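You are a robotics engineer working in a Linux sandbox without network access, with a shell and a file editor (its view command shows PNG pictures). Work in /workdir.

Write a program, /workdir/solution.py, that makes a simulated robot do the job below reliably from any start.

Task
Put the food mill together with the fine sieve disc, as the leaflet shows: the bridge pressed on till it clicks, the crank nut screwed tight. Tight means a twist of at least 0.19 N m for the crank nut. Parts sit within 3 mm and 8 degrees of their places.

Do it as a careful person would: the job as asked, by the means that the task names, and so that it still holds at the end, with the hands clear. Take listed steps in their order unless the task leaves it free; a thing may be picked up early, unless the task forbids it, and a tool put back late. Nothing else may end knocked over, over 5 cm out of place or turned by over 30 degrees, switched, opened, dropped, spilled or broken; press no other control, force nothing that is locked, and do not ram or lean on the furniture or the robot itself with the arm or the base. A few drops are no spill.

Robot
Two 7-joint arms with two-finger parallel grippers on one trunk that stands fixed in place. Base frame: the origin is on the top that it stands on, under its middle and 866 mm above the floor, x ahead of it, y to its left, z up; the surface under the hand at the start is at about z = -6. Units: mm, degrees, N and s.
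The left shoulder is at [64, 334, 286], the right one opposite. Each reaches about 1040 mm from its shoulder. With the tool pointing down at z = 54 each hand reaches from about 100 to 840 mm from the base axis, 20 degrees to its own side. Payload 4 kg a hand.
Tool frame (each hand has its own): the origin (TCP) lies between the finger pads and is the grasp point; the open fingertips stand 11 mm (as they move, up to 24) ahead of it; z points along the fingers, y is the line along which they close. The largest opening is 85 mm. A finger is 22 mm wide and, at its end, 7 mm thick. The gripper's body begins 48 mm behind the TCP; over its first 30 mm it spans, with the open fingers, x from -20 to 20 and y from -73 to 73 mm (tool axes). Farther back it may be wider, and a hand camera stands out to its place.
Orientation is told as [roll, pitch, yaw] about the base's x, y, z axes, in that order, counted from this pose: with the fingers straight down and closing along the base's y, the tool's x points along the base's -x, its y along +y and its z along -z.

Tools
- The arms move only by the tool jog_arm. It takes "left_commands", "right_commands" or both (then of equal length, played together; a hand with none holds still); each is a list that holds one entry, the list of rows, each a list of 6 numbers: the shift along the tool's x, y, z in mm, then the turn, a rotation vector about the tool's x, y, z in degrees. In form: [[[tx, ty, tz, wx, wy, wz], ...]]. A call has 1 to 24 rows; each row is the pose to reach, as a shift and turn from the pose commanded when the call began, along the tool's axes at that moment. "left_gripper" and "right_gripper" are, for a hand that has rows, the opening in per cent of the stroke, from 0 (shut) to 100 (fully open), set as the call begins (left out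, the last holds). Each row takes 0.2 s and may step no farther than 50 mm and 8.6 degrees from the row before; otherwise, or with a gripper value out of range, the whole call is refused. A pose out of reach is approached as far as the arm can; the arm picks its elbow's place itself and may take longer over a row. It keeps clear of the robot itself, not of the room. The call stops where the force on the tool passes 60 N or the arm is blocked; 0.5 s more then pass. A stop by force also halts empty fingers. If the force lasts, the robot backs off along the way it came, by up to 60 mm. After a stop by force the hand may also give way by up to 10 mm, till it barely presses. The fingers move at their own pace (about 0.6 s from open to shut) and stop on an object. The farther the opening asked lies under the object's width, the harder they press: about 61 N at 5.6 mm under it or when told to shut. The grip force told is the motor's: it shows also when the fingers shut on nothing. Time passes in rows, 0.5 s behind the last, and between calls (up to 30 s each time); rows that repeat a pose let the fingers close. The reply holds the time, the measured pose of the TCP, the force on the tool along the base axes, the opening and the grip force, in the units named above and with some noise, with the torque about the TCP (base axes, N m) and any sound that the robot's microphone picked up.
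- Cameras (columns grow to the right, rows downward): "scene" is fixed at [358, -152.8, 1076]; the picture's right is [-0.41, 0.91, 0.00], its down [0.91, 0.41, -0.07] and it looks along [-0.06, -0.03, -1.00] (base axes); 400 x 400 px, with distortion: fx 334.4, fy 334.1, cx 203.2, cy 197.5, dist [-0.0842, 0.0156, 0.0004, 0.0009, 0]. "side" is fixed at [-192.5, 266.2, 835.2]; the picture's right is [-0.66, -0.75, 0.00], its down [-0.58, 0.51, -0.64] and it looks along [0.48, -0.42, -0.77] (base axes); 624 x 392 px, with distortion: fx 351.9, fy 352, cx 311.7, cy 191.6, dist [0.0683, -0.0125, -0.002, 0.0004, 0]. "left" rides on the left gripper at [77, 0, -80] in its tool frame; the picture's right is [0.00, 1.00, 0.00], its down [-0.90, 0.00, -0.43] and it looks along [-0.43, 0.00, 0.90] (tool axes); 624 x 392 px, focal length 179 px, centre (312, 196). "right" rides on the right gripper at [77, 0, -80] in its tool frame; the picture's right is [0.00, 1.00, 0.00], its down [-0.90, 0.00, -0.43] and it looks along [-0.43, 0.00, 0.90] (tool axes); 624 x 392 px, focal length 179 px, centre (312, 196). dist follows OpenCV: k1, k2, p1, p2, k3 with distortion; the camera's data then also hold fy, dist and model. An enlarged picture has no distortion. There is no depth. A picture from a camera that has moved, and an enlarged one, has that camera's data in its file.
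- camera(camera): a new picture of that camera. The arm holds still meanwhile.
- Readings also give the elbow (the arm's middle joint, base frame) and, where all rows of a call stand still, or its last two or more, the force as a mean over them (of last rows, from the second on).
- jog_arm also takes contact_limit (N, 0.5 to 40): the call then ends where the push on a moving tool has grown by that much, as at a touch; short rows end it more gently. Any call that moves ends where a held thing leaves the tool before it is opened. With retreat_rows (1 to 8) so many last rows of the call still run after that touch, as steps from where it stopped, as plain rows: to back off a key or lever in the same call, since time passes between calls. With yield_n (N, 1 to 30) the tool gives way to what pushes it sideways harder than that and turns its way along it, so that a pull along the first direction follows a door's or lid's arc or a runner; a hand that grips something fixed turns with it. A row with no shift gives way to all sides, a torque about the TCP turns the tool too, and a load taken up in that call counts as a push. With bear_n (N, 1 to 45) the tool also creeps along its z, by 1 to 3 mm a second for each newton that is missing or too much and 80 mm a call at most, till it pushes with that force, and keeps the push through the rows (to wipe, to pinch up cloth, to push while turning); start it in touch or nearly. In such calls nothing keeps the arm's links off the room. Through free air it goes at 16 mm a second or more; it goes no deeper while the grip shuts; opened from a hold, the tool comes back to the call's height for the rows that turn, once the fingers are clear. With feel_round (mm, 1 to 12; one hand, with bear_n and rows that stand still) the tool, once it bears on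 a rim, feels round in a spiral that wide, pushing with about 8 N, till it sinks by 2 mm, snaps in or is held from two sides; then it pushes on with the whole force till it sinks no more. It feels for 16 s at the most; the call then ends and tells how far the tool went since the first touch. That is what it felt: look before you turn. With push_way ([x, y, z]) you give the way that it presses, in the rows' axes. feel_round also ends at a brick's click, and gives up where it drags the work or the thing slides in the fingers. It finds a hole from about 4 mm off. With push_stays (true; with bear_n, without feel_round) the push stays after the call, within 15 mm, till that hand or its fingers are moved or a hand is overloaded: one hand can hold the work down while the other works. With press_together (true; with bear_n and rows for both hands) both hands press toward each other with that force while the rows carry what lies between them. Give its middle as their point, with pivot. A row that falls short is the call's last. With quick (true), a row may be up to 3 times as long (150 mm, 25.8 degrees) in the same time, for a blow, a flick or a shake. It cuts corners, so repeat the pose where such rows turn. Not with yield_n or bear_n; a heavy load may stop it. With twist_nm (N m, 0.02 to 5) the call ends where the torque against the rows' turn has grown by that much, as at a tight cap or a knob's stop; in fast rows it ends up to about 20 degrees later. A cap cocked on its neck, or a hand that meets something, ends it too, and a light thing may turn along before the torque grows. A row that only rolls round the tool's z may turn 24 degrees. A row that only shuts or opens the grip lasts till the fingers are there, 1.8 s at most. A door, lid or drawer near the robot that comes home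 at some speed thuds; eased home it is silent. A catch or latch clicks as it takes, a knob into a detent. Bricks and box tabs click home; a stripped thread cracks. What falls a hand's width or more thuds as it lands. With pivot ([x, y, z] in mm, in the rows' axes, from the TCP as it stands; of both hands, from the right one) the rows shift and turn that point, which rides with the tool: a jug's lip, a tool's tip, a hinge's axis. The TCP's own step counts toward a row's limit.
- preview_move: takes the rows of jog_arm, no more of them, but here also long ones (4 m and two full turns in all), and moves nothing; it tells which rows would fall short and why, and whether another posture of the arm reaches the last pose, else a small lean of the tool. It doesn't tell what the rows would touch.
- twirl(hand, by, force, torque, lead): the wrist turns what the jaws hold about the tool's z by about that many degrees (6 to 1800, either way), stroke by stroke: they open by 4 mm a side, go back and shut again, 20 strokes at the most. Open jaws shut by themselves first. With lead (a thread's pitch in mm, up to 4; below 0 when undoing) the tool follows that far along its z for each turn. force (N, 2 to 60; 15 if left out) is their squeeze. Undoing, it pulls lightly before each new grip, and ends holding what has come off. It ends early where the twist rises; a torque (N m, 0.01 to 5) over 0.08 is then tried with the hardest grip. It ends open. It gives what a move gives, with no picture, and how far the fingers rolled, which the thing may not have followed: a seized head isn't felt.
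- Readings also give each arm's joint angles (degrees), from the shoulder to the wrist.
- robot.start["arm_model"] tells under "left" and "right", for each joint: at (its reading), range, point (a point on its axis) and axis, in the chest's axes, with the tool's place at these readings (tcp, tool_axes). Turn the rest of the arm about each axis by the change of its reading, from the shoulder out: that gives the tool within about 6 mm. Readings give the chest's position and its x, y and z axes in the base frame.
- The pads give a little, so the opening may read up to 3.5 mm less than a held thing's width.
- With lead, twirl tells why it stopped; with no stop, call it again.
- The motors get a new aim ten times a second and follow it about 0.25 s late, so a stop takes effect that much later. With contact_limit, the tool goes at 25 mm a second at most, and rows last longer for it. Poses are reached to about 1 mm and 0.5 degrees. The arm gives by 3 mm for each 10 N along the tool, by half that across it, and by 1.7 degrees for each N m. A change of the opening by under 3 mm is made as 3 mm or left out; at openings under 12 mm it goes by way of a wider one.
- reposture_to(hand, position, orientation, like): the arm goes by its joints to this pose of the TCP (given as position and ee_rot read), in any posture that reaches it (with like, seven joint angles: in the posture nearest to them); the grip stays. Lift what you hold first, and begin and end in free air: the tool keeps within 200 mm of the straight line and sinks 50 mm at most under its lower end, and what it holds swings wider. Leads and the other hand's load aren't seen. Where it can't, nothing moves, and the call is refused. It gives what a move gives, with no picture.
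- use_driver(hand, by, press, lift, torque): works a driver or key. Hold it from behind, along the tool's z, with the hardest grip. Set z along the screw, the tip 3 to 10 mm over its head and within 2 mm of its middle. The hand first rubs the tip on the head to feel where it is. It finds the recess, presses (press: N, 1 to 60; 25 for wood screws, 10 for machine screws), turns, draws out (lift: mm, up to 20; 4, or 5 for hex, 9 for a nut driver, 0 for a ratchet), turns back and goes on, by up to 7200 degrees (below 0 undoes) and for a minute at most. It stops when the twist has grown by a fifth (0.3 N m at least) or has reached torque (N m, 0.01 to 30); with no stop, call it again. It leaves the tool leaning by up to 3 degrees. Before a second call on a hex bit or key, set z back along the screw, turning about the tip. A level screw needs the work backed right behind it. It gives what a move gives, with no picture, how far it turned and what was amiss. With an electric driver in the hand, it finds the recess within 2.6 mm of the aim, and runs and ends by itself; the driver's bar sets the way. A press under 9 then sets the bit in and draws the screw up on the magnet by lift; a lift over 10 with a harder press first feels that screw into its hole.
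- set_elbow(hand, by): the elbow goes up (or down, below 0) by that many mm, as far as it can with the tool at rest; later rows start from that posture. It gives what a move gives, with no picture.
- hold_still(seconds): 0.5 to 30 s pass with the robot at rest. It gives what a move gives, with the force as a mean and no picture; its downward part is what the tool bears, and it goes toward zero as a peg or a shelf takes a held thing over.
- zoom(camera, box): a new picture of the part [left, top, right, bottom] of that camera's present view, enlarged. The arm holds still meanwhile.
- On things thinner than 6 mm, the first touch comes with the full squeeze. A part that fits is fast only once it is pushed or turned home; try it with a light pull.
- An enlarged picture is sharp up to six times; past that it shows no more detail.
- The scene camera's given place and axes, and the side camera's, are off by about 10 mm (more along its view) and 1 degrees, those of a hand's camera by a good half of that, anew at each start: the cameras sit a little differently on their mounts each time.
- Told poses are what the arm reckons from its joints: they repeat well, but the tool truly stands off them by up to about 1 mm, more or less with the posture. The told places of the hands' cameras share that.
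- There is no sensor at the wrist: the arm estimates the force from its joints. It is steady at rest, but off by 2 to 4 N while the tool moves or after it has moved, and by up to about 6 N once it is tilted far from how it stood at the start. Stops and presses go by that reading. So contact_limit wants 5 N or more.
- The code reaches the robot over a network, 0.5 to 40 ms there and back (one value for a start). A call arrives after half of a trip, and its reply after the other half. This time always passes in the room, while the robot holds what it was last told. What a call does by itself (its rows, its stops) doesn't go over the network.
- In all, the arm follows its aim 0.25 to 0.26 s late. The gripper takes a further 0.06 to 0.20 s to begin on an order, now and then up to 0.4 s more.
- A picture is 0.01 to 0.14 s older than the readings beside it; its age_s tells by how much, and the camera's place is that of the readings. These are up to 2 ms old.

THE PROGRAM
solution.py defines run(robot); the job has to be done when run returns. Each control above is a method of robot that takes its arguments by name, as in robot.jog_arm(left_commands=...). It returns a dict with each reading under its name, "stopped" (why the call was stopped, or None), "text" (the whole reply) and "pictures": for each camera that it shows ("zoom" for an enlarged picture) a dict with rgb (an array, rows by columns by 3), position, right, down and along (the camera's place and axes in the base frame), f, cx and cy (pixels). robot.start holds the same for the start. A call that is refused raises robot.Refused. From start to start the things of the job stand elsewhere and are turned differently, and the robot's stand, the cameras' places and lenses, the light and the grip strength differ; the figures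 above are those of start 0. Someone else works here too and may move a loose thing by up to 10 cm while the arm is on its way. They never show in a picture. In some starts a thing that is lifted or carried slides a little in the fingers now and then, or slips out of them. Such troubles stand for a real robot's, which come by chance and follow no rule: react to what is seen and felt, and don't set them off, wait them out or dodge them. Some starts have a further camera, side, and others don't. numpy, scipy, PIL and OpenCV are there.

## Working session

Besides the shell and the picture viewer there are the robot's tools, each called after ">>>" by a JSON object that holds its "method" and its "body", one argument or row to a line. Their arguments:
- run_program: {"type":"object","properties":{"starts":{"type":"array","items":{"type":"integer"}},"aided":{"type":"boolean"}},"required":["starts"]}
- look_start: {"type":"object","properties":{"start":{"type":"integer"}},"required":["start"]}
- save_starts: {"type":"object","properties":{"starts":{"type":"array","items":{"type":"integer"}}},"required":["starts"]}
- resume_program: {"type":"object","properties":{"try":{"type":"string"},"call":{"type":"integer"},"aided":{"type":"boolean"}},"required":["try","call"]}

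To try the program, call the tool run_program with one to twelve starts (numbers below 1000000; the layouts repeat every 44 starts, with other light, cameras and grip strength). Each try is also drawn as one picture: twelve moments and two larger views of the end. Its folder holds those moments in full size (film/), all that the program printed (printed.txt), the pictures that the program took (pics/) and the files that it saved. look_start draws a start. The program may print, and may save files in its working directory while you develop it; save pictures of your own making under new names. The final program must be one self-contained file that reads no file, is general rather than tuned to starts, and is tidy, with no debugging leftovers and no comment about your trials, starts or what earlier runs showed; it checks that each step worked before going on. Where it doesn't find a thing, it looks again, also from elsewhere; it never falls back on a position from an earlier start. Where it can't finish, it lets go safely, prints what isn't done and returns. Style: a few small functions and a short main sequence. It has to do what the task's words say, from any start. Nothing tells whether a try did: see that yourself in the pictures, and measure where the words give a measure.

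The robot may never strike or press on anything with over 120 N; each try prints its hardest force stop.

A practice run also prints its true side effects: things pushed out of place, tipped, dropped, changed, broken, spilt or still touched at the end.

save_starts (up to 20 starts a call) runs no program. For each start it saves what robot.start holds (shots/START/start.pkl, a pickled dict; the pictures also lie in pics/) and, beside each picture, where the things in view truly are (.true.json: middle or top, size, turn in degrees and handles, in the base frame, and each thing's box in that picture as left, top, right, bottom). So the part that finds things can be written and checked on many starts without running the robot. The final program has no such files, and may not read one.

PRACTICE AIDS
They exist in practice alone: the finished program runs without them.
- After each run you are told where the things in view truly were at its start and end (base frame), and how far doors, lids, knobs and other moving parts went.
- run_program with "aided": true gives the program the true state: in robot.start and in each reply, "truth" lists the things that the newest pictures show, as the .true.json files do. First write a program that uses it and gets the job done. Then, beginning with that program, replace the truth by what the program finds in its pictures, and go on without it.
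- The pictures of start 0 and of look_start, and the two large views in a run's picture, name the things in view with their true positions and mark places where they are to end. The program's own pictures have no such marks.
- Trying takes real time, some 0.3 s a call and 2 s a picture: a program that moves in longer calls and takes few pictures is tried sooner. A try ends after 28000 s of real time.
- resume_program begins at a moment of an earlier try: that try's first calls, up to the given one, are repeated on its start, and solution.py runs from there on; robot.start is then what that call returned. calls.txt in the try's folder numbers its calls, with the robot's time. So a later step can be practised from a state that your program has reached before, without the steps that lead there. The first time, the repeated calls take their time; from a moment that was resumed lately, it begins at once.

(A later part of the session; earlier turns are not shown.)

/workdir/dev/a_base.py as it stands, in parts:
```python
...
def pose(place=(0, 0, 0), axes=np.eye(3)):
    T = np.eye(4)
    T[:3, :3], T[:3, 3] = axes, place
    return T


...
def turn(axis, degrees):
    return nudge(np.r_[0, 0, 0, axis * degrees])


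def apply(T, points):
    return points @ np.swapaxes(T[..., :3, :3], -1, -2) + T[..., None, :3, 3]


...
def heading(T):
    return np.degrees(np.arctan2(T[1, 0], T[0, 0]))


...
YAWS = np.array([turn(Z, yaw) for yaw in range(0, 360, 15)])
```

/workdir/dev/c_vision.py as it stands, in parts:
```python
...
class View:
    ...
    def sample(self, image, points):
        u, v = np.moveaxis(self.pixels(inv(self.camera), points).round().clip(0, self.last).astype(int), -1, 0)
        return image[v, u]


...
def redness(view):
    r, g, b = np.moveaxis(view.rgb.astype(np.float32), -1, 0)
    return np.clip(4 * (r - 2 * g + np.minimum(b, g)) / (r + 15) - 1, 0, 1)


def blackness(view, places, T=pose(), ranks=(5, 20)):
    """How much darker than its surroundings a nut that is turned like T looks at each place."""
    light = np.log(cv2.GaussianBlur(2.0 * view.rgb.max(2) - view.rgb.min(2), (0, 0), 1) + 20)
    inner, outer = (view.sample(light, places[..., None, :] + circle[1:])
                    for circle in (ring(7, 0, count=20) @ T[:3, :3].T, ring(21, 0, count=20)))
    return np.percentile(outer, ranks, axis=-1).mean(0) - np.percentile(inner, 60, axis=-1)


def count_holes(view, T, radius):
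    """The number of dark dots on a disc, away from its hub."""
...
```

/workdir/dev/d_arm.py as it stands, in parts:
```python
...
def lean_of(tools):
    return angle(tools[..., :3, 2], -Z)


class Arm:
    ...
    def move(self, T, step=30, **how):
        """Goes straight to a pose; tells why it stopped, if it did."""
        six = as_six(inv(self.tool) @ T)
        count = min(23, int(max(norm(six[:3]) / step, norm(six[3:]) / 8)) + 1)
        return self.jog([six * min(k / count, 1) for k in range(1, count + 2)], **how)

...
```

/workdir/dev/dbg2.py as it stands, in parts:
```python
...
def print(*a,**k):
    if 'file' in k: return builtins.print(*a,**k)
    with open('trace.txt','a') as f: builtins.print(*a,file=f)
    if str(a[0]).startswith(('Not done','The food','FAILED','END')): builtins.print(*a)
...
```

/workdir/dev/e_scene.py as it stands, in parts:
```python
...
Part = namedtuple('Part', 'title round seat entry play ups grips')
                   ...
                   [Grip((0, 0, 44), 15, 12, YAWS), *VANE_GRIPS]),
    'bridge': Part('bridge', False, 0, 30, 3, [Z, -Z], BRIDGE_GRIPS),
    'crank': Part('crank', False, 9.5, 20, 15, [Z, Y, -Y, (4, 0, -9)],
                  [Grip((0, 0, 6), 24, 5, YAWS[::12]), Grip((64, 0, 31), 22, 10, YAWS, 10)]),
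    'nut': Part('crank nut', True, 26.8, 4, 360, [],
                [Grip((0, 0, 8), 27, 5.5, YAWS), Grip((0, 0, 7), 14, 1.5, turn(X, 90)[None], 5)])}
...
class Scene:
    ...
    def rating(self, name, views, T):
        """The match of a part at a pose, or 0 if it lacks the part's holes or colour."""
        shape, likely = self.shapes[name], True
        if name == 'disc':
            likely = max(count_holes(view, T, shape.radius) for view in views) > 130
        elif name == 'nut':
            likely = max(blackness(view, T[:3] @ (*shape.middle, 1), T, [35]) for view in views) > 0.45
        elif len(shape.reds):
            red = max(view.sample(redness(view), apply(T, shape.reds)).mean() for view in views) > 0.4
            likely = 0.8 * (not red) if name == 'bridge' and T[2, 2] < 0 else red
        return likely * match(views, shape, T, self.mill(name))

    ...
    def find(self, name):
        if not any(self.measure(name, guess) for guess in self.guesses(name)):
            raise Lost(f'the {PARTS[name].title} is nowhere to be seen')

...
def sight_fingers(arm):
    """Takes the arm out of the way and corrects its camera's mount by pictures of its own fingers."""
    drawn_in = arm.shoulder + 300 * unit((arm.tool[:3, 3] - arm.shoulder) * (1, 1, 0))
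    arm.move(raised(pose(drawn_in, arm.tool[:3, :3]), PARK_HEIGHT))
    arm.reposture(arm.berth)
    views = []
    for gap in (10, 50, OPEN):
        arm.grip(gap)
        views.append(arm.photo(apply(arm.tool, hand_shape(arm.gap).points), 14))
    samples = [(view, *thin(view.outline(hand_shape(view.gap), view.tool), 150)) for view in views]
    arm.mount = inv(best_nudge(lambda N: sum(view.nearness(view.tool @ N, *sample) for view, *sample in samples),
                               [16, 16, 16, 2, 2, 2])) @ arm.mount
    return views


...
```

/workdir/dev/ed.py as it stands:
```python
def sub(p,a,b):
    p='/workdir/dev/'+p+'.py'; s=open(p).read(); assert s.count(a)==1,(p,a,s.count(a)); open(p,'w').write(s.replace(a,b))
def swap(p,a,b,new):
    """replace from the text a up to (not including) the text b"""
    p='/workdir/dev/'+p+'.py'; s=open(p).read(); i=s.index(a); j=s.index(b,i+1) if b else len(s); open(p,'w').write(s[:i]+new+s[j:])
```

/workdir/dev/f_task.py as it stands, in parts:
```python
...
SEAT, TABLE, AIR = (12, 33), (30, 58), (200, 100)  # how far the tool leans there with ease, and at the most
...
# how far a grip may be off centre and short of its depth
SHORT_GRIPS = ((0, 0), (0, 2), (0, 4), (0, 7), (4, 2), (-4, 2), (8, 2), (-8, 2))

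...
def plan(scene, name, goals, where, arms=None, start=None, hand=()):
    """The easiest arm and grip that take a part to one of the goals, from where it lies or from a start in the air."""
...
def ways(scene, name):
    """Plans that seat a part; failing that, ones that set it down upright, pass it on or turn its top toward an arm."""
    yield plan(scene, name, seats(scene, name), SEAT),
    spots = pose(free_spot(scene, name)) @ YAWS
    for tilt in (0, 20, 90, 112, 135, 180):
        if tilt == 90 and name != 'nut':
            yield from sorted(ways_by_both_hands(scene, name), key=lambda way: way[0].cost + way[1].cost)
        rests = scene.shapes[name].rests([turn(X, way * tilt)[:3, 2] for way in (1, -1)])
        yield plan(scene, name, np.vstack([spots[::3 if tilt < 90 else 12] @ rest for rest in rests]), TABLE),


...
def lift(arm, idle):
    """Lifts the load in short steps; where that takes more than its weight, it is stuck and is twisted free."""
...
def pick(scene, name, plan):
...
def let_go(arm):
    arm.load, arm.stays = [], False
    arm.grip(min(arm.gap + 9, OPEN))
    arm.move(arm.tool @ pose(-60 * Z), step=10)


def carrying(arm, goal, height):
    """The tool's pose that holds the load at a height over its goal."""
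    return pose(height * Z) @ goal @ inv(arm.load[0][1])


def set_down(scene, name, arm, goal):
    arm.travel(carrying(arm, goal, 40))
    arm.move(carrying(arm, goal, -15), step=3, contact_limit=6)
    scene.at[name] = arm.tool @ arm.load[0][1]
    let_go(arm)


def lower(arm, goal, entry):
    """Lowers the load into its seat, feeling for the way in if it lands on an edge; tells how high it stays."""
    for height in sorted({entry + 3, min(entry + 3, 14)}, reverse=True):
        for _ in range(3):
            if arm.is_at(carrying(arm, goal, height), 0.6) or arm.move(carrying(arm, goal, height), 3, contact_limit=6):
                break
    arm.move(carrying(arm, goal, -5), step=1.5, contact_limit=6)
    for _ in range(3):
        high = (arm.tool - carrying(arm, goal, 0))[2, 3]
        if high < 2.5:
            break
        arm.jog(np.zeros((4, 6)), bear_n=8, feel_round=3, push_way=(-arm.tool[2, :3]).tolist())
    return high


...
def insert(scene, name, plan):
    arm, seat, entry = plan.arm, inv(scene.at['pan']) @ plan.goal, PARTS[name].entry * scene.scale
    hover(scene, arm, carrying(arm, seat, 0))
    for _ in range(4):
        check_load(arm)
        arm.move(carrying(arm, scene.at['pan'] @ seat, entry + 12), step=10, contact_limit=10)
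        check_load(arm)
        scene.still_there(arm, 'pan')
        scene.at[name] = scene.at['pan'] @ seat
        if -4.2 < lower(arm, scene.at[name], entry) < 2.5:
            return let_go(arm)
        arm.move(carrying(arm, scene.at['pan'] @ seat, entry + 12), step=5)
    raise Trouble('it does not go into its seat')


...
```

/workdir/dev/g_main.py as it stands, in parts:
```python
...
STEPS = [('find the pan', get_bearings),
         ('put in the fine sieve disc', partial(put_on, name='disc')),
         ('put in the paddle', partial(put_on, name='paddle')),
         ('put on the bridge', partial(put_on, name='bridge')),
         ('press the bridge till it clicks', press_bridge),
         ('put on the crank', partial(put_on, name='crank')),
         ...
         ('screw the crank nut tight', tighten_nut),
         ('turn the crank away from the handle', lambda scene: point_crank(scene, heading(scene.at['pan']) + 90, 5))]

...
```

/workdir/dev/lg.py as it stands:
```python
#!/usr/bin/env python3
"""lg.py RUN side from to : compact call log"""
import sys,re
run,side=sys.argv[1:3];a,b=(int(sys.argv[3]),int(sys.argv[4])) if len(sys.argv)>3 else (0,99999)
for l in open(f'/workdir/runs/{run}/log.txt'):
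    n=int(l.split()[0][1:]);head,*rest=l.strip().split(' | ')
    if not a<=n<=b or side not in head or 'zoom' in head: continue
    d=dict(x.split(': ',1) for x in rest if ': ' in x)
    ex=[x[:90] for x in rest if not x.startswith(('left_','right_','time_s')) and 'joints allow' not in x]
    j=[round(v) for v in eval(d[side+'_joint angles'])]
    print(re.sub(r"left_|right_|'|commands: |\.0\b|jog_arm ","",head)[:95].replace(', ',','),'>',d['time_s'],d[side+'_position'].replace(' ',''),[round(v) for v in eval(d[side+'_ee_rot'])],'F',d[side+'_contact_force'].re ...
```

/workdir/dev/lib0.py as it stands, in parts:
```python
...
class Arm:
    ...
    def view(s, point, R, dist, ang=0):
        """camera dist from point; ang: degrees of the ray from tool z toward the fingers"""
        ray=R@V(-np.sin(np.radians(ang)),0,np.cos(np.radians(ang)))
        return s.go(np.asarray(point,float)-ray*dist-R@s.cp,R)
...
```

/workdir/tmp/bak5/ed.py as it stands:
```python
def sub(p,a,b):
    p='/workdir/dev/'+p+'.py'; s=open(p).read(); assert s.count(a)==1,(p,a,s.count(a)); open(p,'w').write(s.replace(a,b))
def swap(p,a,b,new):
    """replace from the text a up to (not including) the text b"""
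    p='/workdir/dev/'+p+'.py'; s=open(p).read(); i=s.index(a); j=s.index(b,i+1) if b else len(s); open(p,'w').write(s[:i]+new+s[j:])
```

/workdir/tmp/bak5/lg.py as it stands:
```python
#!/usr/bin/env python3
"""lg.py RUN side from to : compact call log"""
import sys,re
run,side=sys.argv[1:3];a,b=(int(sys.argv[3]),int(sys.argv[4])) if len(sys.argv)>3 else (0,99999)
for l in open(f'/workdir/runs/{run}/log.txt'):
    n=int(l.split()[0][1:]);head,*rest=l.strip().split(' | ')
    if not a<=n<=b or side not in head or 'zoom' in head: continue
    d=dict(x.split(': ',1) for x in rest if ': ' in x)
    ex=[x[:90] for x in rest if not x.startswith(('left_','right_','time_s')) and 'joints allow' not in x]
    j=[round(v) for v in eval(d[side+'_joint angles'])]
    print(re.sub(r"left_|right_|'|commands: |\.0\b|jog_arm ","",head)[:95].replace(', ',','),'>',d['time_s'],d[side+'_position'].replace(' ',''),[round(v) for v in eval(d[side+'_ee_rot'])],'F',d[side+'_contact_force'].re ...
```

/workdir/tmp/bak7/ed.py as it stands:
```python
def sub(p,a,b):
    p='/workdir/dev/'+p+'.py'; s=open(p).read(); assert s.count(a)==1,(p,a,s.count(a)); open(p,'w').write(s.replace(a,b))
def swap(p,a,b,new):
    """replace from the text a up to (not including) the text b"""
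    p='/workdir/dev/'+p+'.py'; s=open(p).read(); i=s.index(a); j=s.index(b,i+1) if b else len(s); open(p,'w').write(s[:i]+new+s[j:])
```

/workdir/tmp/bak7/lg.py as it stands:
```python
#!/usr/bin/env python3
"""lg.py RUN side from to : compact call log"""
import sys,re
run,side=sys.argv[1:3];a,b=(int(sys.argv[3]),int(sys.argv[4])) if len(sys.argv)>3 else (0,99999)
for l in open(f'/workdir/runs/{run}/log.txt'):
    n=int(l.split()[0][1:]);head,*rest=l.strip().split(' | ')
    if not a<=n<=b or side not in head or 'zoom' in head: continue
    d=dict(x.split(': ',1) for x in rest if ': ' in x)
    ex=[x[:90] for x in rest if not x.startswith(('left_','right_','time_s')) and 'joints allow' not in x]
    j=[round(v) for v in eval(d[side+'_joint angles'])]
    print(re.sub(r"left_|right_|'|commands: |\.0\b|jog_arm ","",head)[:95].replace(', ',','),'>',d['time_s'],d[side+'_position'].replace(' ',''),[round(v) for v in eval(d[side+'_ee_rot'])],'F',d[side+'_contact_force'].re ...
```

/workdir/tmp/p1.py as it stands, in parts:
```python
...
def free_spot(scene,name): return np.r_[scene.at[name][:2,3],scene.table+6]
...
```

View /workdir/tmp/m.png

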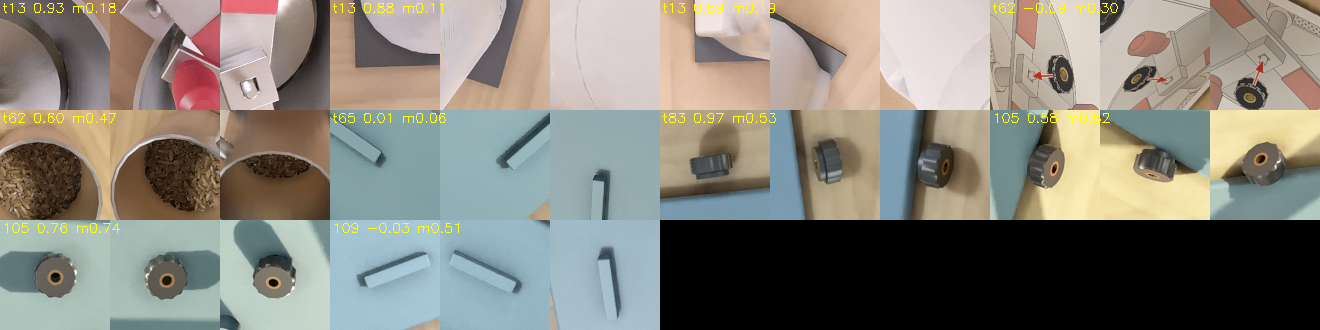

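```bash
cd /workdir && python3 - <<'E'
import sys; sys.path.insert(0,'dev')
from ed import *
swap('e_scene',"        \"\"\"The match of a part at a pose, or 0","        return likely * match",'''        """The match of a part at a pose, weighed by whether it has the part's fine holes or its colour."""
        shape, likely = self.shapes[name], 1
        if name == 'disc':
            likely = max(count_holes(view, T, shape.radius) for view in views) > 130
        elif name == 'nut':
            black = max(blackness(view, T[:3] @ (*shape.middle, 1), T, [35]) for view in views)
            likely = np.interp(black, (0, 0.45, 1), (0.7, 1, 1.1))
        elif len(shape.reds):
            red = max(view.sample(redness(view), apply(T, shape.reds)).mean() for view in views)
            likely = np.interp(red, (0.05, 0.3), (0.8, 0) if name == 'bridge' and T[2, 2] < 0 else (0.7, 1))
''')
E
for r in 037_start109 037_start96; do echo == $r; grep -a "" runs/$r/trace.txt | awk '/STEP put in the paddle/{p=1} /STEP put on the crank nut/{p=0} p' | grep -av "sightings\|measure\|plan\|picked\|STEP" | sed 's/  */ /g' | cut -c1-140; done
```

```text
== 037_start109
 fit [ 520 #212] still_there bridge 0.98 [ 372.8 -158.1 13.3] up[ 3.9 -0.6] h79.9 d [-0.6 -0.6 -0.2 0. 0.1 -0. ]
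 fit [ 531 #220] check_load bridge 0.88 [ 372.7 -158.2 43.1] up[ 4.8 -0.8] h79.9 d [ 0.1 0.4 -0.1 1. -0.5 0.1]
 fit [ 541 #225] still_there pan 0.94 [335.2 104.1 87.4] up[ 0.1 -0.1] h-101.5 d [-0.3 0.2 0.1 -0.1 -0. -0.1]
 fit [ 541 #226] check_load bridge 0.89 [334.5 103.9 191.2] up[ 4.4 -1. ] h-101.6 d [-0.1 -0.4 0.2 -4.1 0. -0. ]
 fit [ 545 #228] check_load bridge 0.91 [335.5 103.7 127.7] up[ 2.1 -0.5] h-101.3 d [ 0. -0.1 -0.1 -2.2 0. -0. ]
 fit [ 545 #229] still_there pan 0.93 [335.2 104. 87.2] up[ 0. -0.] h-101.4 d [ 0.1 -0.1 -0.2 0.1 -0.1 0. ]
[ 555 #234] lowered 0.8 off [-0.3 0. 0.8 -0.2 0.1 0.3] F [2.3 0.7 3.1]
 fit [ 569 #244] review pan 0.90 [335.1 103.7 86.7] up[-0. -0.] h-101.4 d [ 0.2 -0. -0.5 0. 0. 0. ]
 fit [ 569 #244] review paddle 0.77 [335.4 103.5 33.2] up[-0.1 -0.1] h-0.3 d [ 0.2 0.4 -0.8 -0.1 -0.2 -0.4]
 fit [ 569 #244] review bridge 0.89 [335.3 104. 87.5] up[ 0.6 -0.4] h-101.1 d [-0. 0.1 0.3 -0.6 0.3 0.3]
 fit [ 576 #247] still_there pan 0.92 [335. 104. 86.9] up[-0.1 -0.1] h-101.3 d [-0.2 -0.1 0.2 0. 0. 0.1]
 >>> [ 584 #250] jog_arm 15 heard: snap
 fit [ 646 #264] still_there crank 0.87 [ 276. -172.7 11.2] up[-0.5 -0.4] h-100.2 d [ 0.2 -0.6 1.1 -0.3 -0.3 -0.1]
 fit [ 658 #272] check_load crank 0.84 [ 274.3 -175.6 39. ] up[1.1 0.7] h-100.4 d [ 3. -0.3 -2. -1.2 -1.4 -0.5]
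 fit [ 667 #277] still_there pan 0.93 [335.2 103.6 86.9] up[-0.1 -0.1] h-101.3 d [ 0.3 0.2 -0. -0. -0. -0. ]
 fit [ 667 #278] check_load crank 0.77 [333.7 103.2 183.9] up[1.9 1.8] h90.3 d [-0.3 0.4 -0.1 1.9 2.1 0.5]
 fit [ 672 #280] check_load crank 0.79 [335.7 104.2 126.7] up[ 0.1 -1.9] h89.3 d [ 1.2 -0. -0.4 -0.2 -2. -0.1]
 fit [ 672 #281] still_there pan 0.91 [335.4 103.6 86.9] up[ 0. -0.1] h-101.5 d [ 0. 0.3 0. -0.1 0. -0.2]
 >>> [ 679 #287] jog_arm 8 right joints allow a turn about the tool's z of: [80.0, -360.0]
 >>> [ 679 #287] jog_arm 8 the right tool went since the first touch: [1.4, 4.5, -8.1]
 >>> [ 688 #288] jog_arm 8 right joints allow a turn about the tool's z of: [80.0, -360.0]
 >>> [ 688 #288] jog_arm 8 the right tool went since the first touch: [-0.9, -0.6, -10.9]
[ 692 #288] lowered -3.3 off [ 3.9 0.1 -3.2 0.4 -1. 0.3] F [1.6 1. 1.8]
 fit [ 707 #299] review pan 0.90 [335.5 103.6 86.9] up[-0. -0.1] h-101.6 d [-0. 0.1 -0. 0. 0. -0.1]
 fit [ 707 #299] review crank 0.78 [335.2 103.3 96.3] up[0. 2.4] h89.4 d [ 0.1 0.3 0.4 -0.1 2.4 -0.1]
 fit [ 827 #330] still_there nut 0.69 [ 79.1 -147.8 -8.7] up[0.5 5.2] h172.8 d [-0.4 -0.6 -0.1 -0. -0. -1.6]
 fit [ 839 #338] check_load nut 0.88 [ 78.8 -147. 22.2] up[0.9 1. ] h177.5 d [ 0.6 -0.4 1.3 -4.5 -0.9 3.1]
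 fit [ 853 #344] still_there pan 0.95 [335.5 103.3 86.7] up[-0. -0.2] h-101.4 d [ 0.3 0. -0.2 -0. 0.1 0.2]
 fit [ 853 #345] check_load nut 0.88 [336.5 103.3 184.1] up[0.3 0.2] h77.2 d [-0. 0.1 0.1 0.3 0.4 -1.2]
 fit [ 858 #347] check_load nut 0.88 [335.5 102.7 126.9] up[0.6 0.1] h77.3 d [-0.1 0.1 -0.1 0.3 0. -1.4]
 fit [ 858 #348] still_there pan 0.92 [335.3 103.6 86.7] up[ 0. -0.3] h-101.4 d [-0.2 -0.3 0. -0. 0.1 -0. ]
 >>> [ 862 #351] jog_arm 8 left joints allow a turn about the tool's z of: [360.0, -120.0]
 >>> [ 862 #351] jog_arm 8 the left tool went since the first touch: [0.4, 3.3, -2.8]
[ 879 #351] lowered 0.5 off [2. 0.1 0.5 0.9 0. 1.1] F [-3. -1.1 7.4]
 fit [ 893 #361] review pan 0.91 [334.6 104. 86.9] up[ 0. -0.2] h-100.9 d [-0.2 -0.7 0.2 -0. -0. 0.5]
 fit [ 893 #361] review crank 0.85 [334.8 103.3 98.1] up[-0.4 3.3] h90.9 d [-0.4 -0.5 1.8 -0.5 1. 0.8]
 fit [ 893 #361] review nut 0.89 [335.2 103.9 112.7] up[-1.7 2.4] h77.3 d [ 0.7 0.3 0.7 -2.2 2.1 -1.2]
== 037_start96
 fit [ 400 #166] still_there bridge 0.98 [426.9 -86.9 9.3] up[ 3.7 -0.3] h-93.8 d [ 0.2 0.5 -0.2 -0. -0.1 0.1]
 fit [ 412 #174] check_load bridge 0.92 [426.2 -86.8 38.1] up[ 0.9 -0.7] h-94.2 d [-0.3 0.1 -1. 2.7 1. 0.1]
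 fit [ 417 #178] still_there pan 0.94 [406.2 177.4 83.9] up[0.1 0. ] h-92.4 d [ 0.6 0.6 0. -0.1 0. 0.1]
 fit [ 417 #179] check_load bridge 0.88 [405.1 176.7 190.2] up[-0.2 -0.2] h-92.5 d [-0.2 0.1 0.3 0.3 0.2 0. ]
 fit [ 422 #181] check_load bridge 0.94 [405.5 177.7 124.7] up[-0.4 0.6] h-92.4 d [ 0.1 0.2 0. 0.8 -0.3 0. ]
 fit [ 422 #182] still_there pan 0.94 [406.4 177.7 84.2] up[0.2 0.1] h-92.4 d [-0.3 0.2 0.3 -0.1 -0. 0.1]
[ 431 #187] lowered 0.8 off [-0.3 0.4 0.8 0.5 0.6 0.4] F [-0.4 -0.6 -1.5]
 fit [ 445 #197] review pan 0.91 [405.7 178.3 84.2] up[0.1 0.1] h-92.3 d [-0.6 -0.8 0. 0. -0. 0.1]
 fit [ 445 #197] review paddle 0.80 [404.9 178.1 31.4] up[ 0.2 -0.2] h0.8 d [-0. -0. 0.1 0.1 -0.1 0.2]
 fit [ 445 #197] review bridge 0.90 [405.6 178.2 85.6] up[-0.1 0.3] h-92.1 d [-0.5 -0.8 1.4 0.2 -0.3 0.3]
 fit [ 451 #200] still_there pan 0.94 [405.7 178.8 84.4] up[0.1 0.1] h-92.2 d [-0.5 -0.1 0.2 -0. 0. 0.1]
 >>> [ 462 #204] jog_arm 25 heard: snap
 fit [ 520 #217] still_there crank 0.91 [ 341.3 -112.3 7.7] up[ 1.2 -0.1] h-94.0 d [-0.6 1.3 0.1 0.1 0.1 0.1]
 fit [ 532 #225] check_load crank 0.88 [ 341.5 -111.9 37.4] up[ 0.1 -0.2] h-94.1 d [-1.2 -0.2 -0.6 0.9 0.5 -0.1]
 fit [ 542 #230] still_there pan 0.93 [406.4 177.8 84.1] up[0.2 0.1] h-92.3 d [ 1. 0.8 -0.2 -0. 0. -0.1]
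 fit [ 542 #231] check_load crank 0.93 [405.1 177.6 184.9] up[0.3 0.1] h90.5 d [-0.4 0.2 -0.2 0.1 0.1 -0.1]
 fit [ 546 #233] check_load crank 0.85 [405.5 176.8 123.9] up[-0. 0.4] h90.9 d [-0.2 -0.1 -0.2 -0.3 0.2 -0.1]
 fit [ 546 #234] still_there pan 0.90 [406.6 178. 84.3] up[0.2 0.1] h-92.1 d [-0.2 0.2 0.1 -0. -0. 0.1]
[ 557 #241] lowered -0.1 off [-0.4 -0.3 -0.1 -0.2 -0. -0. ] F [ 0.4 -0.3 -0.2]
 fit [ 571 #251] review pan 0.93 [405.9 178.5 84. ] up[0.2 0.1] h-92.3 d [-0.5 -0.8 -0.3 -0. -0. -0.2]
 fit [ 571 #251] review crank 0.82 [406. 177.5 94.2] up[0.6 1.8] h91.4 d [-0.1 0.1 0.8 0.6 1.8 0.4]
 fit [ 628 #266] still_there nut 0.75 [265.2 -99. -0.5] up[ 3.2 -2.5] h49.5 d [ 0.8 -0.2 0.3 0.1 0. -1.5]
 fit [ 640 #274] check_load nut 0.89 [265.2 -98.7 29.8] up[ 1. -1.5] h53.3 d [ 1.3 -0.3 -0.1 -2.2 -0.2 2.4]
 fit [ 648 #278] still_there pan 0.91 [406.9 178.7 84.2] up[0.3 0.1] h-92.2 d [-0.2 1. 0.2 -0.1 -0. 0.1]
 fit [ 648 #279] check_load nut 0.87 [405.6 177.8 184.3] up[0.7 0.2] h-88.3 d [ 0.5 -0.2 0.7 -0.7 -0.1 4. ]
 fit [ 653 #281] check_load nut 0.85 [406.1 178.5 126.1] up[0.9 0.4] h-91.5 d [ 0.2 -0.1 0.2 -0.4 -0.3 0.7]
 fit [ 653 #282] still_there pan 0.91 [407.3 179.3 84.4] up[0.3 0.1] h-92.2 d [-0.6 0.4 0.2 -0.1 -0. 0. ]
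 >>> [ 658 #285] jog_arm 8 left joints allow a turn about the tool's z of: [170.0, -320.0]
 >>> [ 658 #285] jog_arm 8 the left tool went since the first touch: [1.0, 2.3, 0.0]
 >>> [ 675 #286] jog_arm 8 left joints allow a turn about the tool's z of: [170.0, -320.0]
 >>> [ 675 #286] jog_arm 8 the left tool went since the first touch: [1.2, 1.4, -0.2]
[ 692 #286] lowered 2.5 off [-3.3 3.2 2.5 0.5 0.1 3.1] F [-4.9 3.8 9.1]
 fit [ 706 #296] review pan 0.89 [409.7 182.7 83.7] up[0.4 0.1] h-89.2 d [-3.5 2.2 -0.7 -0. -0. 2.9]
 fit [ 706 #296] review crank 0.74 [409.9 182.2 93.2] up[-0. 2.] h102.2 d [ 0.5 -0.1 -0.6 -0.7 0.3 7.8]
 fit [ 706 #296] review nut 0.81 [409.2 182.8 111.9] up[2.2 1. ] h-87.7 d [-4.1 2.2 1.9 -2.1 -1. 4.5]
```

```bash
cd /workdir && for f in runs/0{2[7-9],3}*/trace.txt; do awk -v f=$(echo $f | cut -d/ -f2) '/picked/{n=$0; sub(/.*picked /,"",n); sub(/ .*/,"",n)} /lowered/{s=$0; sub(/.*lowered /,"",s); sub(/ .*/,"",s); o=o" "substr(n,1,3)":"s} END{if(o)print f,o}' $f; done; grep -ah "feel_round" runs/0{2[7-9],3}*/log.txt | sed 's/{.*}//' | awk -F' \\| ' '{o=$1; for(i=2;i<=NF;i++) if($i !~ /^(left_|right_)|joints allow/) o=o" | "$i; print o}' | cut -c1-260;  python3 dev/lg.py 037_start96 left 283 288 | cut -c1-190; python3 dev/lg.py 037_start109 left 349 353 | cut -c1-190; python3 dev/lg.py 037_start109 right 282 289 | cut -c1-190
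```

```text
027_start44  dis:0.0 pad:-0.2 bri:0.9 cra:0.1 nut:-0.2
027_start48  dis:-0.1 pad:-0.1 bri:0.1
027_start57  dis:0.2 pad:-0.0 bri:2.3 cra:0.0 nut:0.1
028_start39  dis:-0.1 pad:0.1
028_start48  dis:-0.6
028_start51  dis:1.2 pad:0.9 bri:1.9 cra:0.5 nut:1.1
031_start37  dis:-0.0 pad:-0.2 bri:0.7 cra:-0.5 nut:2.2
032_start13  dis:-0.1 pad:0.5
032_start20  dis:-0.2
032_start35  dis:1.0
033_start13  bri:2.1
034_start13  bri:1.3 cra:-2.9 cra:-3.3 cra:-3.2 cra:-1.8
035_start61  dis:0.0 pad:0.6 bri:1.3 cra:-0.2
035_start62  dis:0.4 pad:0.3 bri:2.1 cra:-2.7 nut:1.6
035_start65  dis:0.1 pad:0.2 bri:1.2 cra:-0.2 nut:0.8
035_start83  dis:0.5 pad:0.8 bri:0.2 cra:-0.1 nut:2.4
037_start105  dis:-1.2 pad:-0.0 bri:0.5 cra:-0.5 nut:2.2
037_start109  dis:-0.4 pad:0.2 bri:0.8 cra:-3.3 nut:0.5
037_start79  dis:-0.1 pad:-0.4 bri:1.7 cra:-1.9 nut:1.4
037_start84  dis:-0.6 pad:0.2 bri:1.1 cra:-0.3 nut:1.1
037_start95  dis:-0.0 pad:0.2 bri:0.9 cra:-0.4 nut:2.0
037_start96  dis:0.7 pad:0.8 bri:0.8 cra:-0.1 nut:2.5
#728 jog_arm  | time_s: 1650.5 | the left tool went since the first touch: [0.3, -2.8, -10.4] | stopped in row 4 (left hand): it sank and bears again, or is held from two sides; the commanded pose is now the measured one
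#1086 jog_arm  | time_s: 2537.8 | the left tool went since the first touch: [0.5, 2.9, -8.8] | stopped in row 4 (left hand): it sank and bears again, or is held from two sides; the commanded pose is now the measured one
#1087 jog_arm  | time_s: 2542.0 | the left tool went since the first touch: [2.3, -1.0, -10.2] | stopped in row 4 (left hand): it sank and bears again, or is held from two sides; the commanded pose is now the measured one
#1097 jog_arm  | time_s: 2554.8 | the left tool went since the first touch: [-0.1, 0.3, -7.7] | stopped in row 4 (left hand): it sank and bears again, or is held from two sides; the commanded pose is now the measured one
#1098 jog_arm  | time_s: 2560.5 | the left tool went since the first touch: [0.3, 2.4, -11.2] | stopped in row 4 (left hand): it sank and bears again, or is held from two sides; the commanded pose is now the measured one
#1107 jog_arm  | time_s: 2576.8 | the left tool went since the first touch: [-1.1, 1.4, -19.7] | stopped in row 4 (left hand): it sank and bears again, or is held from two sides; the commanded pose is now the measured one
#225 jog_arm  | time_s: 531.8 | the right tool went since the first touch: [-2.1, 0.3, -0.4]
#243 jog_arm  | time_s: 598.2 | the right tool went since the first touch: [1.7, 3.3, -8.1] | stopped in row 4 (right hand): it sank and bears again, or is held from two sides; the commanded pose is now the measured one
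#244 jog_arm  | time_s: 603.0 | the right tool went since the first touch: [-1.9, 1.2, -11.0] | stopped in row 4 (right hand): it sank and bears again, or is held from two sides; the commanded pose is now the measured one
#287 jog_arm  | time_s: 687.9 | the right tool went since the first touch: [1.4, 4.5, -8.1] | stopped in row 4 (right hand): it sank and bears again, or is held from two sides; the commanded pose is now the measured one
#288 jog_arm  | time_s: 692.5 | the right tool went since the first touch: [-0.9, -0.6, -10.9] | stopped in row 4 (right hand): it sank and bears again, or is held from two sides; the commanded pose is now the measured one
#351 jog_arm  | time_s: 879.3 | the left tool went since the first touch: [0.4, 3.3, -2.8]
#448 jog_arm  | time_s: 1084.8 | the right tool went since the first touch: [2.1, -2.0, 0.0]
#247 jog_arm  | time_s: 581.5 | the right tool went since the first touch: [0.2, -2.6, -11.1] | stopped in row 4 (right hand): it sank and bears again, or is held from two sides; the commanded pose is now the measured one
#285 jog_arm  | time_s: 674.9 | the left tool went since the first touch: [1.0, 2.3, 0.0]
#286 jog_arm  | time_s: 691.6 | the left tool went since the first touch: [1.2, 1.4, -0.2]
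#283 {contact_limit: 6,commands: (5,[-0.6,-0.4,9.1,0.6,-0.6,0.7])} > 656.1 [406.3,180.2,141.7] [-3, -1, 81] F [-0.4,0.4,-1.7] w 26.7
#284 {contact_limit: 6,commands: (9,[-0.3,0.7,11.6,0.2,-0.1,0.1])} > 657.9 [406.0,180.3,137.9] [-3, -1, 81] F [-0.6,-0.8,-0.8] w 26.7 stopped in row 6 (left hand): the force on the tool chan
#285 {bear_n: 8,feel_round: 3,push_way: [0.017452406437283633,0.05929734092800913,0.9980877 > 674.9 [408.1,182.4,137.7] [-3, -1, 82] F [-4.0,2.2,6.8] w 26.7 the left tool went since the firs
#286 {bear_n: 8,feel_round: 3,push_way: [0.017452406437283637,0.05929734092800914,0.9980877 > 691.6 [409.3,183.8,137.6] [-4, -1, 84] F [-4.9,3.8,9.1] w 26.7 the left tool went since the firs
#287 {commands: (3,[0,0,0,0,0,0]),gripper: 42.00000000000001} > 693.5 [409.3,183.9,137.7] [-4, -1, 84] F [-2.5,-0.7,-1.0] w 35.9
#288 {commands: (8,[-0,0,-60,-0,0,-0])} > 695.6 [405.8,181.9,193.8] [-4, -1, 83] F [0.0,0.3,0.0] w 35.9
#349 {contact_limit: 6,commands: (4,[0.1,0.2,8.3,-0.5,0,-1.3])} > 860.7 [336.7,102.3,145.4] [-4, 0, -87] F [-1.9,-0.5,-1.6] w 26.8
#350 {contact_limit: 6,commands: (9,[0.1,1,11.9,0.2,0.1,-0.1])} > 862.2 [336.9,101.7,141.7] [-4, 1, -87] F [-0.6,-0.8,0.4] w 26.8 stopped in row 5 (left hand): the force on the tool changed 
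#351 {bear_n: 8,feel_round: 3,push_way: [-0.010471784116245674,0.06801156134370612,0.997629 > 879.3 [337.6,104.5,138.9] [-5, 1, -86] F [-3.0,-1.1,7.4] w 26.8 the left tool went since the fir
#352 {commands: (3,[0,0,0,0,0,0]),gripper: 42.11764705882352} > 881.0 [337.5,104.5,138.9] [-5, 1, -86] F [0.0,-1.1,-1.2] w 36.0
#353 {commands: (7,[0,0,-60,0,0,-0])} > 882.9 [342.9,104.5,196.3] [-4, 1, -87] F [-0.3,-1.1,-1.6] w 36.0
#282 {contact_limit: 6,commands: (4,[1.6,0.1,8.6,-0.1,1.9,-0.2])} > 674.6 [335.0,97.6,144.8] [0, -6, 90] F [0.8,1.7,2.4] w 22.8
#283 {contact_limit: 6,commands: (4,[1.1,-0.3,7.8,0.2,-0,0.1])} > 675.9 [336.0,97.3,138.7] [-1, -6, 90] F [0.8,0.4,4.8] w 22.8
#284 {contact_limit: 6,commands: (2,[0.2,0.7,1.7,-0.4,0.2,0.2])} > 676.8 [335.7,97.9,138.7] [0, -6, 89] F [2.6,0.0,4.5] w 22.8
#285 {contact_limit: 6,commands: (2,[0.8,0.3,1.7,0,-0.1,-0.4])} > 677.7 [335.9,97.6,138.6] [-1, -6, 90] F [1.5,-0.1,8.4] w 22.8
#286 {contact_limit: 6,commands: (15,[2.6,0.7,20.5,-0.1,0.2,0.1])} > 679.1 [334.5,96.8,138.6] [-1, -6, 90] F [1.7,0.5,2.1] w 22.8 stopped in row 4 (right hand): the force on the tool changed
#287 {bear_n: 8,feel_round: 3,push_way: [0.11320321376790686,0.012138468190678972,0.9934977 > 687.9 [336.4,101.3,130.6] [0, -6, 90] F [0.2,1.2,1.1] w 22.8 the right tool went since the first
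#288 {bear_n: 8,feel_round: 3,push_way: [0.11320321376790686,1.3877787807814457e-17,0.99357 > 692.5 [335.5,100.8,119.7] [0, -7, 90] F [1.6,1.0,1.8] w 22.8 the right tool went since the first
#289 {commands: (3,[0,0,0,0,0,0]),gripper: 37.411764705882355} > 693.8 [335.5,100.9,119.6] [0, -7, 90] F [1.7,0.8,1.2] w 31.5
```

```bash
cd /workdir && python3 - <<'E'
import sys; sys.path.insert(0,'dev')
from ed import *
sub('f_task',"""    for _ in range(3):
        high = (arm.tool - carrying(arm, goal, 0))[2, 3]
        if high < 2.5:
            break
""","""    for allowed in (1.5, 3.2, 3.2):
        high = (arm.tool - carrying(arm, goal, 0))[2, 3]
        if high < allowed:
            break
""")
sub('f_task',"""        scene.at[name] = scene.at['pan'] @ seat
        if -4.2 < lower(arm, scene.at[name], entry) < 2.5:
            return let_go(arm)
        arm.move(carrying(arm, scene.at['pan'] @ seat, entry + 12), step=5)
""","""        scene.at[name], idle = scene.at['pan'] @ seat, arm.force[2]
        if -4.5 < lower(arm, scene.at[name], entry) < 3.2:
            return let_go(arm)
        lift(arm, idle)
""")
sub('e_scene',"Part('bridge', False, 0, 30,","Part('bridge', False, 0.8, 30,")
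sub('e_scene',"True, 26.8, 4,","True, 27.2, 4,")
sub('e_scene',"[16, 16, 16, 2, 2, 2]","[18, 18, 26, 2, 2, 2]")
E
python3 dev/lg.py 037_start84 left 312 322 J | cut -c1-230; grep -a "" runs/037_start84/trace.txt | awk '/STEP put on the bridge/{p=1} p' | grep -a "pan\|STEP\|stroke\|caged" | sed 's/  */ /g' | cut -c1-170;  python3 dev/lg.py 037_start84 left 211 219 | cut -c1-200
```

```text
#313 {commands: (3,[0,0,0,0,0,0]),gripper: 48.84204571563009} > 720.6 [319.2,137.4,310.4] [0, -15, 90] F [1.0,1.0,2.6] w 42.0 [-108, -13, -144, 96, 5, 83, 53]
#314 {commands: (21,[-101.7,-15.6,93.6,-50.5,32.1,-105.3])} > 725.4 [334.7,259.3,246.3] [34, -14, -160] F [-1.6,-1.1,0.4] w 42.0 [-153, -16, -116, 121, -42, 82, 33]
#315 {commands: (12,[17.2,-72.2,-8.1,-16.4,-25.8,-63.8])} > 727.7 [326.8,303.3,220.8] [26, -52, -122] F [0.9,-1.7,0.4] w 42.0 [-175, -52, -102, 120, -46, 117, 34] left hand out of reach, approached as far as the arm can: row 9 (ro
#316 {commands: (16,[25.3,-19.8,-312.8,48.2,34.9,64.2])} > 731.4 [318.8,579.9,370.6] [0, 0, -180] F [1.6,-0.7,1.6] w 42.0 [-168, -20, -98, 87, -20, 90, 70]
#317 reposture_to {hand: left,position: [320,580,370],orientation: [0,-1.2722218725854067e > 737.5 [319.6,580.1,369.9] [0, 0, -180] F [0.9,1.5,0.0] w 42.0 [-44, 6, 1, 88, 0, 86, 44]
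#318 {commands: (20,[0.1,256.6,160.8,-49.9,-50.8,-78.9])} > 742.0 [320.3,323.2,208.8] [-1, -65, -90] F [0.3,-1.3,1.0] w 42.0 [-41, 36, 7, 119, -40, 87, -14]
#319 {contact_limit: 10,commands: (3,[45.7,0.8,21.5,-0.2,0,0.4])} > 744.8 [320.3,323.4,158.9] [1, -65, -91] F [0.1,-0.6,0.3] w 42.0 [-41, 43, 7, 120, -41, 80, -8]
#320 {contact_limit: 10,commands: (12,[0.2,0.3,50.6,0.2,-0.2,-0.2])} > 747.7 [320.2,277.6,137.0] [0, -65, -91] F [-0.7,-0.7,0.7] w 42.0 [-38, 46, 4, 126, -47, 73, -4]
#321 {commands: (3,[0,0,0,0,0,0]),gripper: 28.842045715630086} > 749.0 [320.2,277.7,136.8] [0, -65, -91] F [-0.4,0.5,0.2] w 24.9 [-38, 46, 4, 126, -47, 73, -4]
#322 {commands: (3,[0,0,0,0,0,0]),gripper: 0} > 750.5 [320.2,277.7,136.9] [0, -65, -91] F [-0.4,0.5,0.4] w 21.1 [-38, 46, 4, 126, -47, 73, -4]
[ 464 #208] STEP put on the bridge True
 fit [ 472 #211] still_there pan 0.92 [319.1 202. 94.6] up[-0. 0.] h-75.4 d [ 0.1 0. -0.4 0. 0.1 0. ]
[ 491 #218] STEP press the bridge till it clicks True
 fit [ 565 #242] still_there pan 0.92 [319.7 201.7 94.8] up[-0. -0.] h-75.6 d [ 0.5 0.5 0.2 0. 0.1 -0.2]
 fit [ 569 #246] still_there pan 0.92 [319.7 201.3 94.7] up[-0.1 -0.1] h-75.4 d [ 0.4 -0.2 -0.1 0.1 0.1 0.2]
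 fit [ 595 #263] review pan 0.88 [319.5 202.2 95.3] up[-0.1 -0.1] h-75.3 d [-0.9 0.1 0.5 -0. -0. 0.1]
[ 595 #263] STEP put on the crank True
 fit [ 667 #289] still_there pan 0.92 [319.3 202.6 94.9] up[0. 0.] h-75.5 d [-0.5 -0.1 -0.4 -0.1 -0.1 -0.2]
 fit [ 671 #293] still_there pan 0.90 [319.5 202.7 94.7] up[0.1 0.1] h-75.4 d [ 0. 0.3 -0.2 -0.1 -0. 0. ]
 fit [ 691 #305] review pan 0.92 [319.3 202.4 95. ] up[0.2 0. ] h-75.5 d [ 0.2 -0.3 0.2 -0. 0.1 -0.1]
[ 691 #305] STEP put on the crank nut True
 fit [ 704 #312] review pan 0.92 [319.4 202.2 94.9] up[ 0.1 -0. ] h-75.4 d [ 0.2 0.1 -0. 0. 0. 0.1]
[ 752 #324] caged 24.4 lean 65 [-38. 46.1 4.4 125.8 -47.1 73.2 -4.2] [-0.22 0.52 0.28]
[ 783 #341] stroke inf 0 105:0.014 75:0.014 45:0.007 15:0.007 -15:0.014 -45:0.014 -75:0.014 -105:0.020 -135:0.014 [319.7 200.3 142.6] [-1.8 0. 0.6]
[ 806 #355] stroke inf 0 105:0.014 75:0.001 45:0.020 15:0.014 -15:0.008 -45:0.007 -75:0.014 -105:0.020 -135:0.020 [318.5 200.4 143.2] [-2.2 -1.9 -0.3]
[ 830 #369] stroke inf 0 105:0.020 75:0.014 45:0.008 15:0.008 -15:0.014 -45:0.008 -75:0.020 -105:0.014 -135:0.014 [318.5 201.2 143.4] [-1.7 -2.4 -0.4]
[ 854 #383] stroke inf 0 105:0.014 75:0.020 45:0.026 15:0.014 -15:0.014 -45:0.008 -76:0.008 -105:0.014 -135:0.014 [318.7 201.5 143.4] [-2.9 -1.7 1.4]
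[ 879 #398] stroke inf 0 105:0.008 75:0.008 45:0.020 15:0.008 -15:0.020 -45:0.026 -75:0.014 -105:0.014 -135:0.026 [318.9 200.8 143.9] [-2.9 -2.1 3.6]
[ 904 #413] stroke inf 0 104:0.014 75:0.014 44:0.026 15:0.014 -15:0.020 -45:0.014 -75:0.020 -105:0.008 -135:0.027 [318.4 201.1 142.8] [-2.3 -0.6 2.3]
[ 927 #427] stroke inf 0 105:0.014 75:0.008 45:0.014 15:0.001 -15:0.001 -45:0.020 -75:0.014 -105:0.014 -135:0.014 [318.1 201.2 143.2] [-0.6 0.2 1.1]
[ 951 #441] stroke inf 0 105:0.008 75:0.026 45:0.020 15:0.026 -15:0.014 -45:0.014 -75:0.008 -105:0.014 -135:0.032 [318.9 200.7 143.7] [-1.5 -1.3 5.9]
[ 975 #455] stroke inf 0 105:0.026 75:0.014 45:0.014 15:0.014 -15:0.008 -45:0.014 -75:0.014 -105:0.020 -135:0.033 [318.7 201. 142.8] [-1. -1.7 0.7]
[ 992 #466] stroke 54 54 105:0.171 99:0.247 93:0.272 88:0.347 82:0.385 89 [318.7 201.1 143.4] [-3.2 -1.2 0.7]
[ 1014 #494] stroke 138 186 83:0.072 77:0.084 71:0.096 65:0.115 59:0.128 53:0.128 47:0.115 41:0.128 36:0.141 29:0.135 23:0.166 17:0.179 11:0.204 5:0.216 -0:0.229 -6:0.241
[ 1028 #510] stroke 66 252 -46:0.160 -52:0.229 -58:0.254 -64:0.260 -70:0.273 -76:0.317 -82:0.304 -88:0.323 -94:0.336 -100:0.329 -106:0.416 -99 [318.3 201.1 143.7] [-3. -0
[ 1035 #517] stroke 12 264 -104:0.229 -111:0.453 -103 [317.2 201.5 143.6] [-3.8 0.6 1.4]
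[ 1042 #524] stroke 12 276 -109:0.284 -114:0.586 -107 [316.2 201.3 143.6] [-4.4 -0.4 0.9]
 fit [ 1068 #540] review pan 0.82 [311.7 204.7 94.5] up[-0. 0.] h-73.3 d [-4.3 -6.9 -0.5 0.1 -0.1 2.2]
[ 1068 #540] STEP screw the crank nut tight True
 fit [ 1100 #558] review pan 0.91 [310.5 205.6 93.9] up[ 0. -0.] h-74.0 d [-1.2 -0.9 -0.6 -0. 0. -0.7]
[ 1100 #558] STEP turn the crank away from the handle True
[ 1119 #561] STEP take the hands away True
#212 {contact_limit: 8,commands: (18,[0,-0.2,81.9,0.2,-0.1,0.1])} > 476.9 [319.5,202.3,128.5] [0, 0, -165] F [0.7,0.4,0.2] w 85.1
#213 {contact_limit: 6,commands: (11,[-0.5,0.1,20,0.2,-0.1,0.1])} > 479.2 [318.9,203.0,114.4] [0, 0, -166] F [2.6,-0.8,2.3] w 85.1 stopped in row 9 (left hand): the force on the tool changed by as muc
#214 {bear_n: 15,yield_n: 2,commands: (10,[0,0,0,0,0,0])} > 481.7 [319.8,202.5,114.0] [0, 0, -166] F [1.3,-0.3,15.7] w 85.6
#215 {bear_n: 25,yield_n: 2,commands: (10,[0,0,0,0,0,0])} > 484.2 [319.9,202.0,113.6] [0, 0, -166] F [-0.1,0.7,26.7] w 85.6
#216 {bear_n: 35,yield_n: 2,commands: (10,[0,0,0,0,0,0])} > 486.7 [320.0,201.9,113.7] [0, 0, -166] F [0.8,0.1,34.0] w 85.6
#217 {bear_n: 45,yield_n: 2,commands: (10,[0,0,0,0,0,0])} > 489.2 [319.5,202.6,112.3] [0, 0, -166] F [0.5,-1.3,45.5] w 86.0 heard: snap
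#218 {commands: (8,[0,-0,-60,0,-0,0])} > 491.3 [314.1,203.5,156.1] [0, 0, -166] F [1.4,-0.9,1.0] w 85.1
#219 {commands: (8,[0,-0,-60,0,-0,-0])} > 493.4 [314.4,202.9,215.9] [0, 0, -166] F [1.6,0.2,1.3] w 85.1
```

```bash
cd /workdir && python3 - <<'E'
import sys; sys.path.insert(0,'dev')
from ed import *
sub('f_task',"(4, 2), (-4, 2), (8, 2), (-8, 2))","(4, 2), (-4, 2), (4, 4), (-4, 4), (8, 2), (-8, 2))")
sub('f_task',"(0, 20, 90, 112, 135, 180):","(0, 20, 90, 100, 112, 135, 180):")
sub('g_main',"heading(scene.at['pan']) + 90, 5))]","heading(scene.at['pan']) + 93, 4))]")
E
ONLY=nut OMP_NUM_THREADS=1 python3 tmp/p1.py 0 4 8 21 27 42 | cut -c1-100; grep -a "" runs/037_start95/trace.txt | awk '/STEP put on the crank True/{p=1} /STEP put on the crank nut/{p=0} p' | cut -c1-150 | head -9; sed -n 296,303p runs/037_start95/calls.txt | tr '\n' ';'; python3 dev/lg.py 037_start95 right 283 296 | cut -c1-150
cat > tmp/flip.py <<'E'

def flip(scene):
    scene.find('nut'); scene.focus=scene.at['nut'][:3,3]
    spots=pose(free_spot(scene,'nut'))@YAWS
    for tilt in (180,160,145):
        rests=scene.shapes['nut'].rests([turn(X,way*tilt)[:3,2] for way in (1,-1)])
        p=plan(scene,'nut',np.vstack([spots[::3]@r for r in rests]),TABLE)
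        if p: break
    print('FLIP',tilt,p.arm.side,lean_of(scene.at['nut']@p.grip),lean_of(p.goal@p.grip))
    pick(scene,'nut',p); set_down(scene,'nut',p.arm,p.goal)
STEPS.insert(6,('flip',flip))
E
EXTRA=tmp/flip.py python3 dev/res.py 037_start95 312 6 8
```

```text
0 90 dis  pad  bri  cra  nut r8/8,r38/53>0,r37/53>90 3s
4 90 dis  pad  bri  cra  nut l15/15,r52/38>0,r22/23>135 4s
8 90 dis  pad  bri  cra  nut l0/0,r38/53>0,r37/53>90 3s
21 90 dis  pad  bri  cra  nut l8/8,r38/53>90,r52/20>112 5s
27 90 dis  pad  bri  cra  nut r15/15,r52/38>90,r38/53>90 3s
42 90 dis  pad  bri  cra  nut r8/8,r38/53>0,r37/53>90 3s
[  595 #257] STEP put on the crank True
[  595 #257] sightings [([210, -92, 3], 0.83), ([307, -362, 3], 0.83), ([302, -520, 3], 0.83), ([330, -317, 3], 0.79)]
[  619 #268] measure nut True [0.77, 0.63, 0.36]
[  645 #271] plan nut False ('right', array([ 0. , 21.1, 12.9]), 'lean 9/8 cost 5.2', '[214.2 -93.5   6.9] up[-0.98  0.21  0.02] h-101.9', '->', '[256
   fit [  659 #276] still_there nut 0.77 [214.2 -93.6  11.1] up[-0.98  0.21  0.02] h-101.9 d [ 0.1  4.2  0.1  0.1  0.  -0.7]
   fit [  670 #284] check_load nut 0.82 [214.2 -94.2  41.3] up[-0.98  0.21 -0.01] h-102.2 d [ 0.1  4.3  1.1  1.5 -0.8  3. ]
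[  670 #284] picked nut 24.4 of 25.5 slid [ 0.1  4.3  1.1  1.5 -0.8  3. ]
[  710 #302] measure nut True [0.94, 1.06, 1.09]
   fit [  747 #309] review pan 0.84 [418.7 116.9  91.6] up[-0.5 -0. ] h-87.3 d [-0.1 -0.4 -0.   0.  -0.  -0. ]
296 699.5 s jog_arm;297 700.4 s jog_arm;298 700.4 s zoom;299 705.3 s jog_arm;300 708.6 s jog_arm;301 709.5 s jog_arm;302 709.5 s zoom;303 738.3 s jog_arm;#283 {commands: (4,[-1.1,-0,-9,-0,0,-0.1])} > 669.8 [202.7,-91.7,58.5] [0, -8, 168] F [-1.0,1.6,-1.9] w 24.4
#285 {commands: (9,[-22.1,0.3,-149.9,0,0,-0])} > 672.5 [202.3,-92.5,210.4] [0, -8, 168] F [0.5,0.1,-0.6] w 24.4
#286 {commands: (15,[54.2,-5.4,-7.6,-13.3,-3.1,-101.4])} > 676.0 [257.2,-98.2,210.0] [-3, -9, -88] F [-0.3,2.1,-1.0] w 24.4
#287 {contact_limit: 10,commands: (6,[21.1,7.5,134,-0.2,-0.1,0.3])} > 682.2 [257.5,-97.7,73.9] [-3, -9, -89] F [-0.1,1.3,0.8] w 24.4
#288 {contact_limit: 6,commands: (20,[8,2.1,54.2,0.3,-0.2,0.1])} > 685.4 [257.0,-97.7,41.1] [-3, -9, -89] F [-1.3,1.4,0.2] w 24.4 stopped in row 14 (r
#289 {commands: (3,[0,0,0,0,0,0]),gripper: 39.294117647058826} > 686.9 [257.0,-97.7,41.1] [-3, -9, -89] F [-1.0,1.5,-0.4] w 33.1
#290 {commands: (8,[0,0,-60,0,-0,-0])} > 689.0 [260.2,-87.7,101.1] [-3, -9, -89] F [-0.5,0.2,-1.4] w 33.1
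#291 {commands: (7,[-16.7,-5.3,-107.5,0,-0,-0])} > 690.9 [259.6,-87.7,209.5] [-3, -9, -89] F [0.6,1.1,-0.2] w 33.1
#292 {commands: (6,[-21.4,-8.6,-98,-0.3,9.8,30.6])} > 692.6 [256.9,-93.5,309.9] [0, 0, -120] F [0.2,1.0,-1.5] w 33.1
#293 {commands: (2,[0.1,-1,-0.1,0,-0.3,-0.1])} > 693.5 [256.3,-92.5,309.9] [0, 0, -120] F [0.1,0.7,-1.5] w 33.1
#294 {commands: (3,[0,0,0,0,0,0]),gripper: 100} > 695.0 [255.6,-93.0,309.8] [0, 0, -120] F [0.1,0.5,-1.3] w 85.1
#296 {commands: (19,[-36.7,-63.7,-0.2,-15.1,-11.8,-134.1])} > 699.5 [182.8,-93.1,309.7] [-4, -14, 16] F [0.3,0.6,-1.1] w 85.1
```

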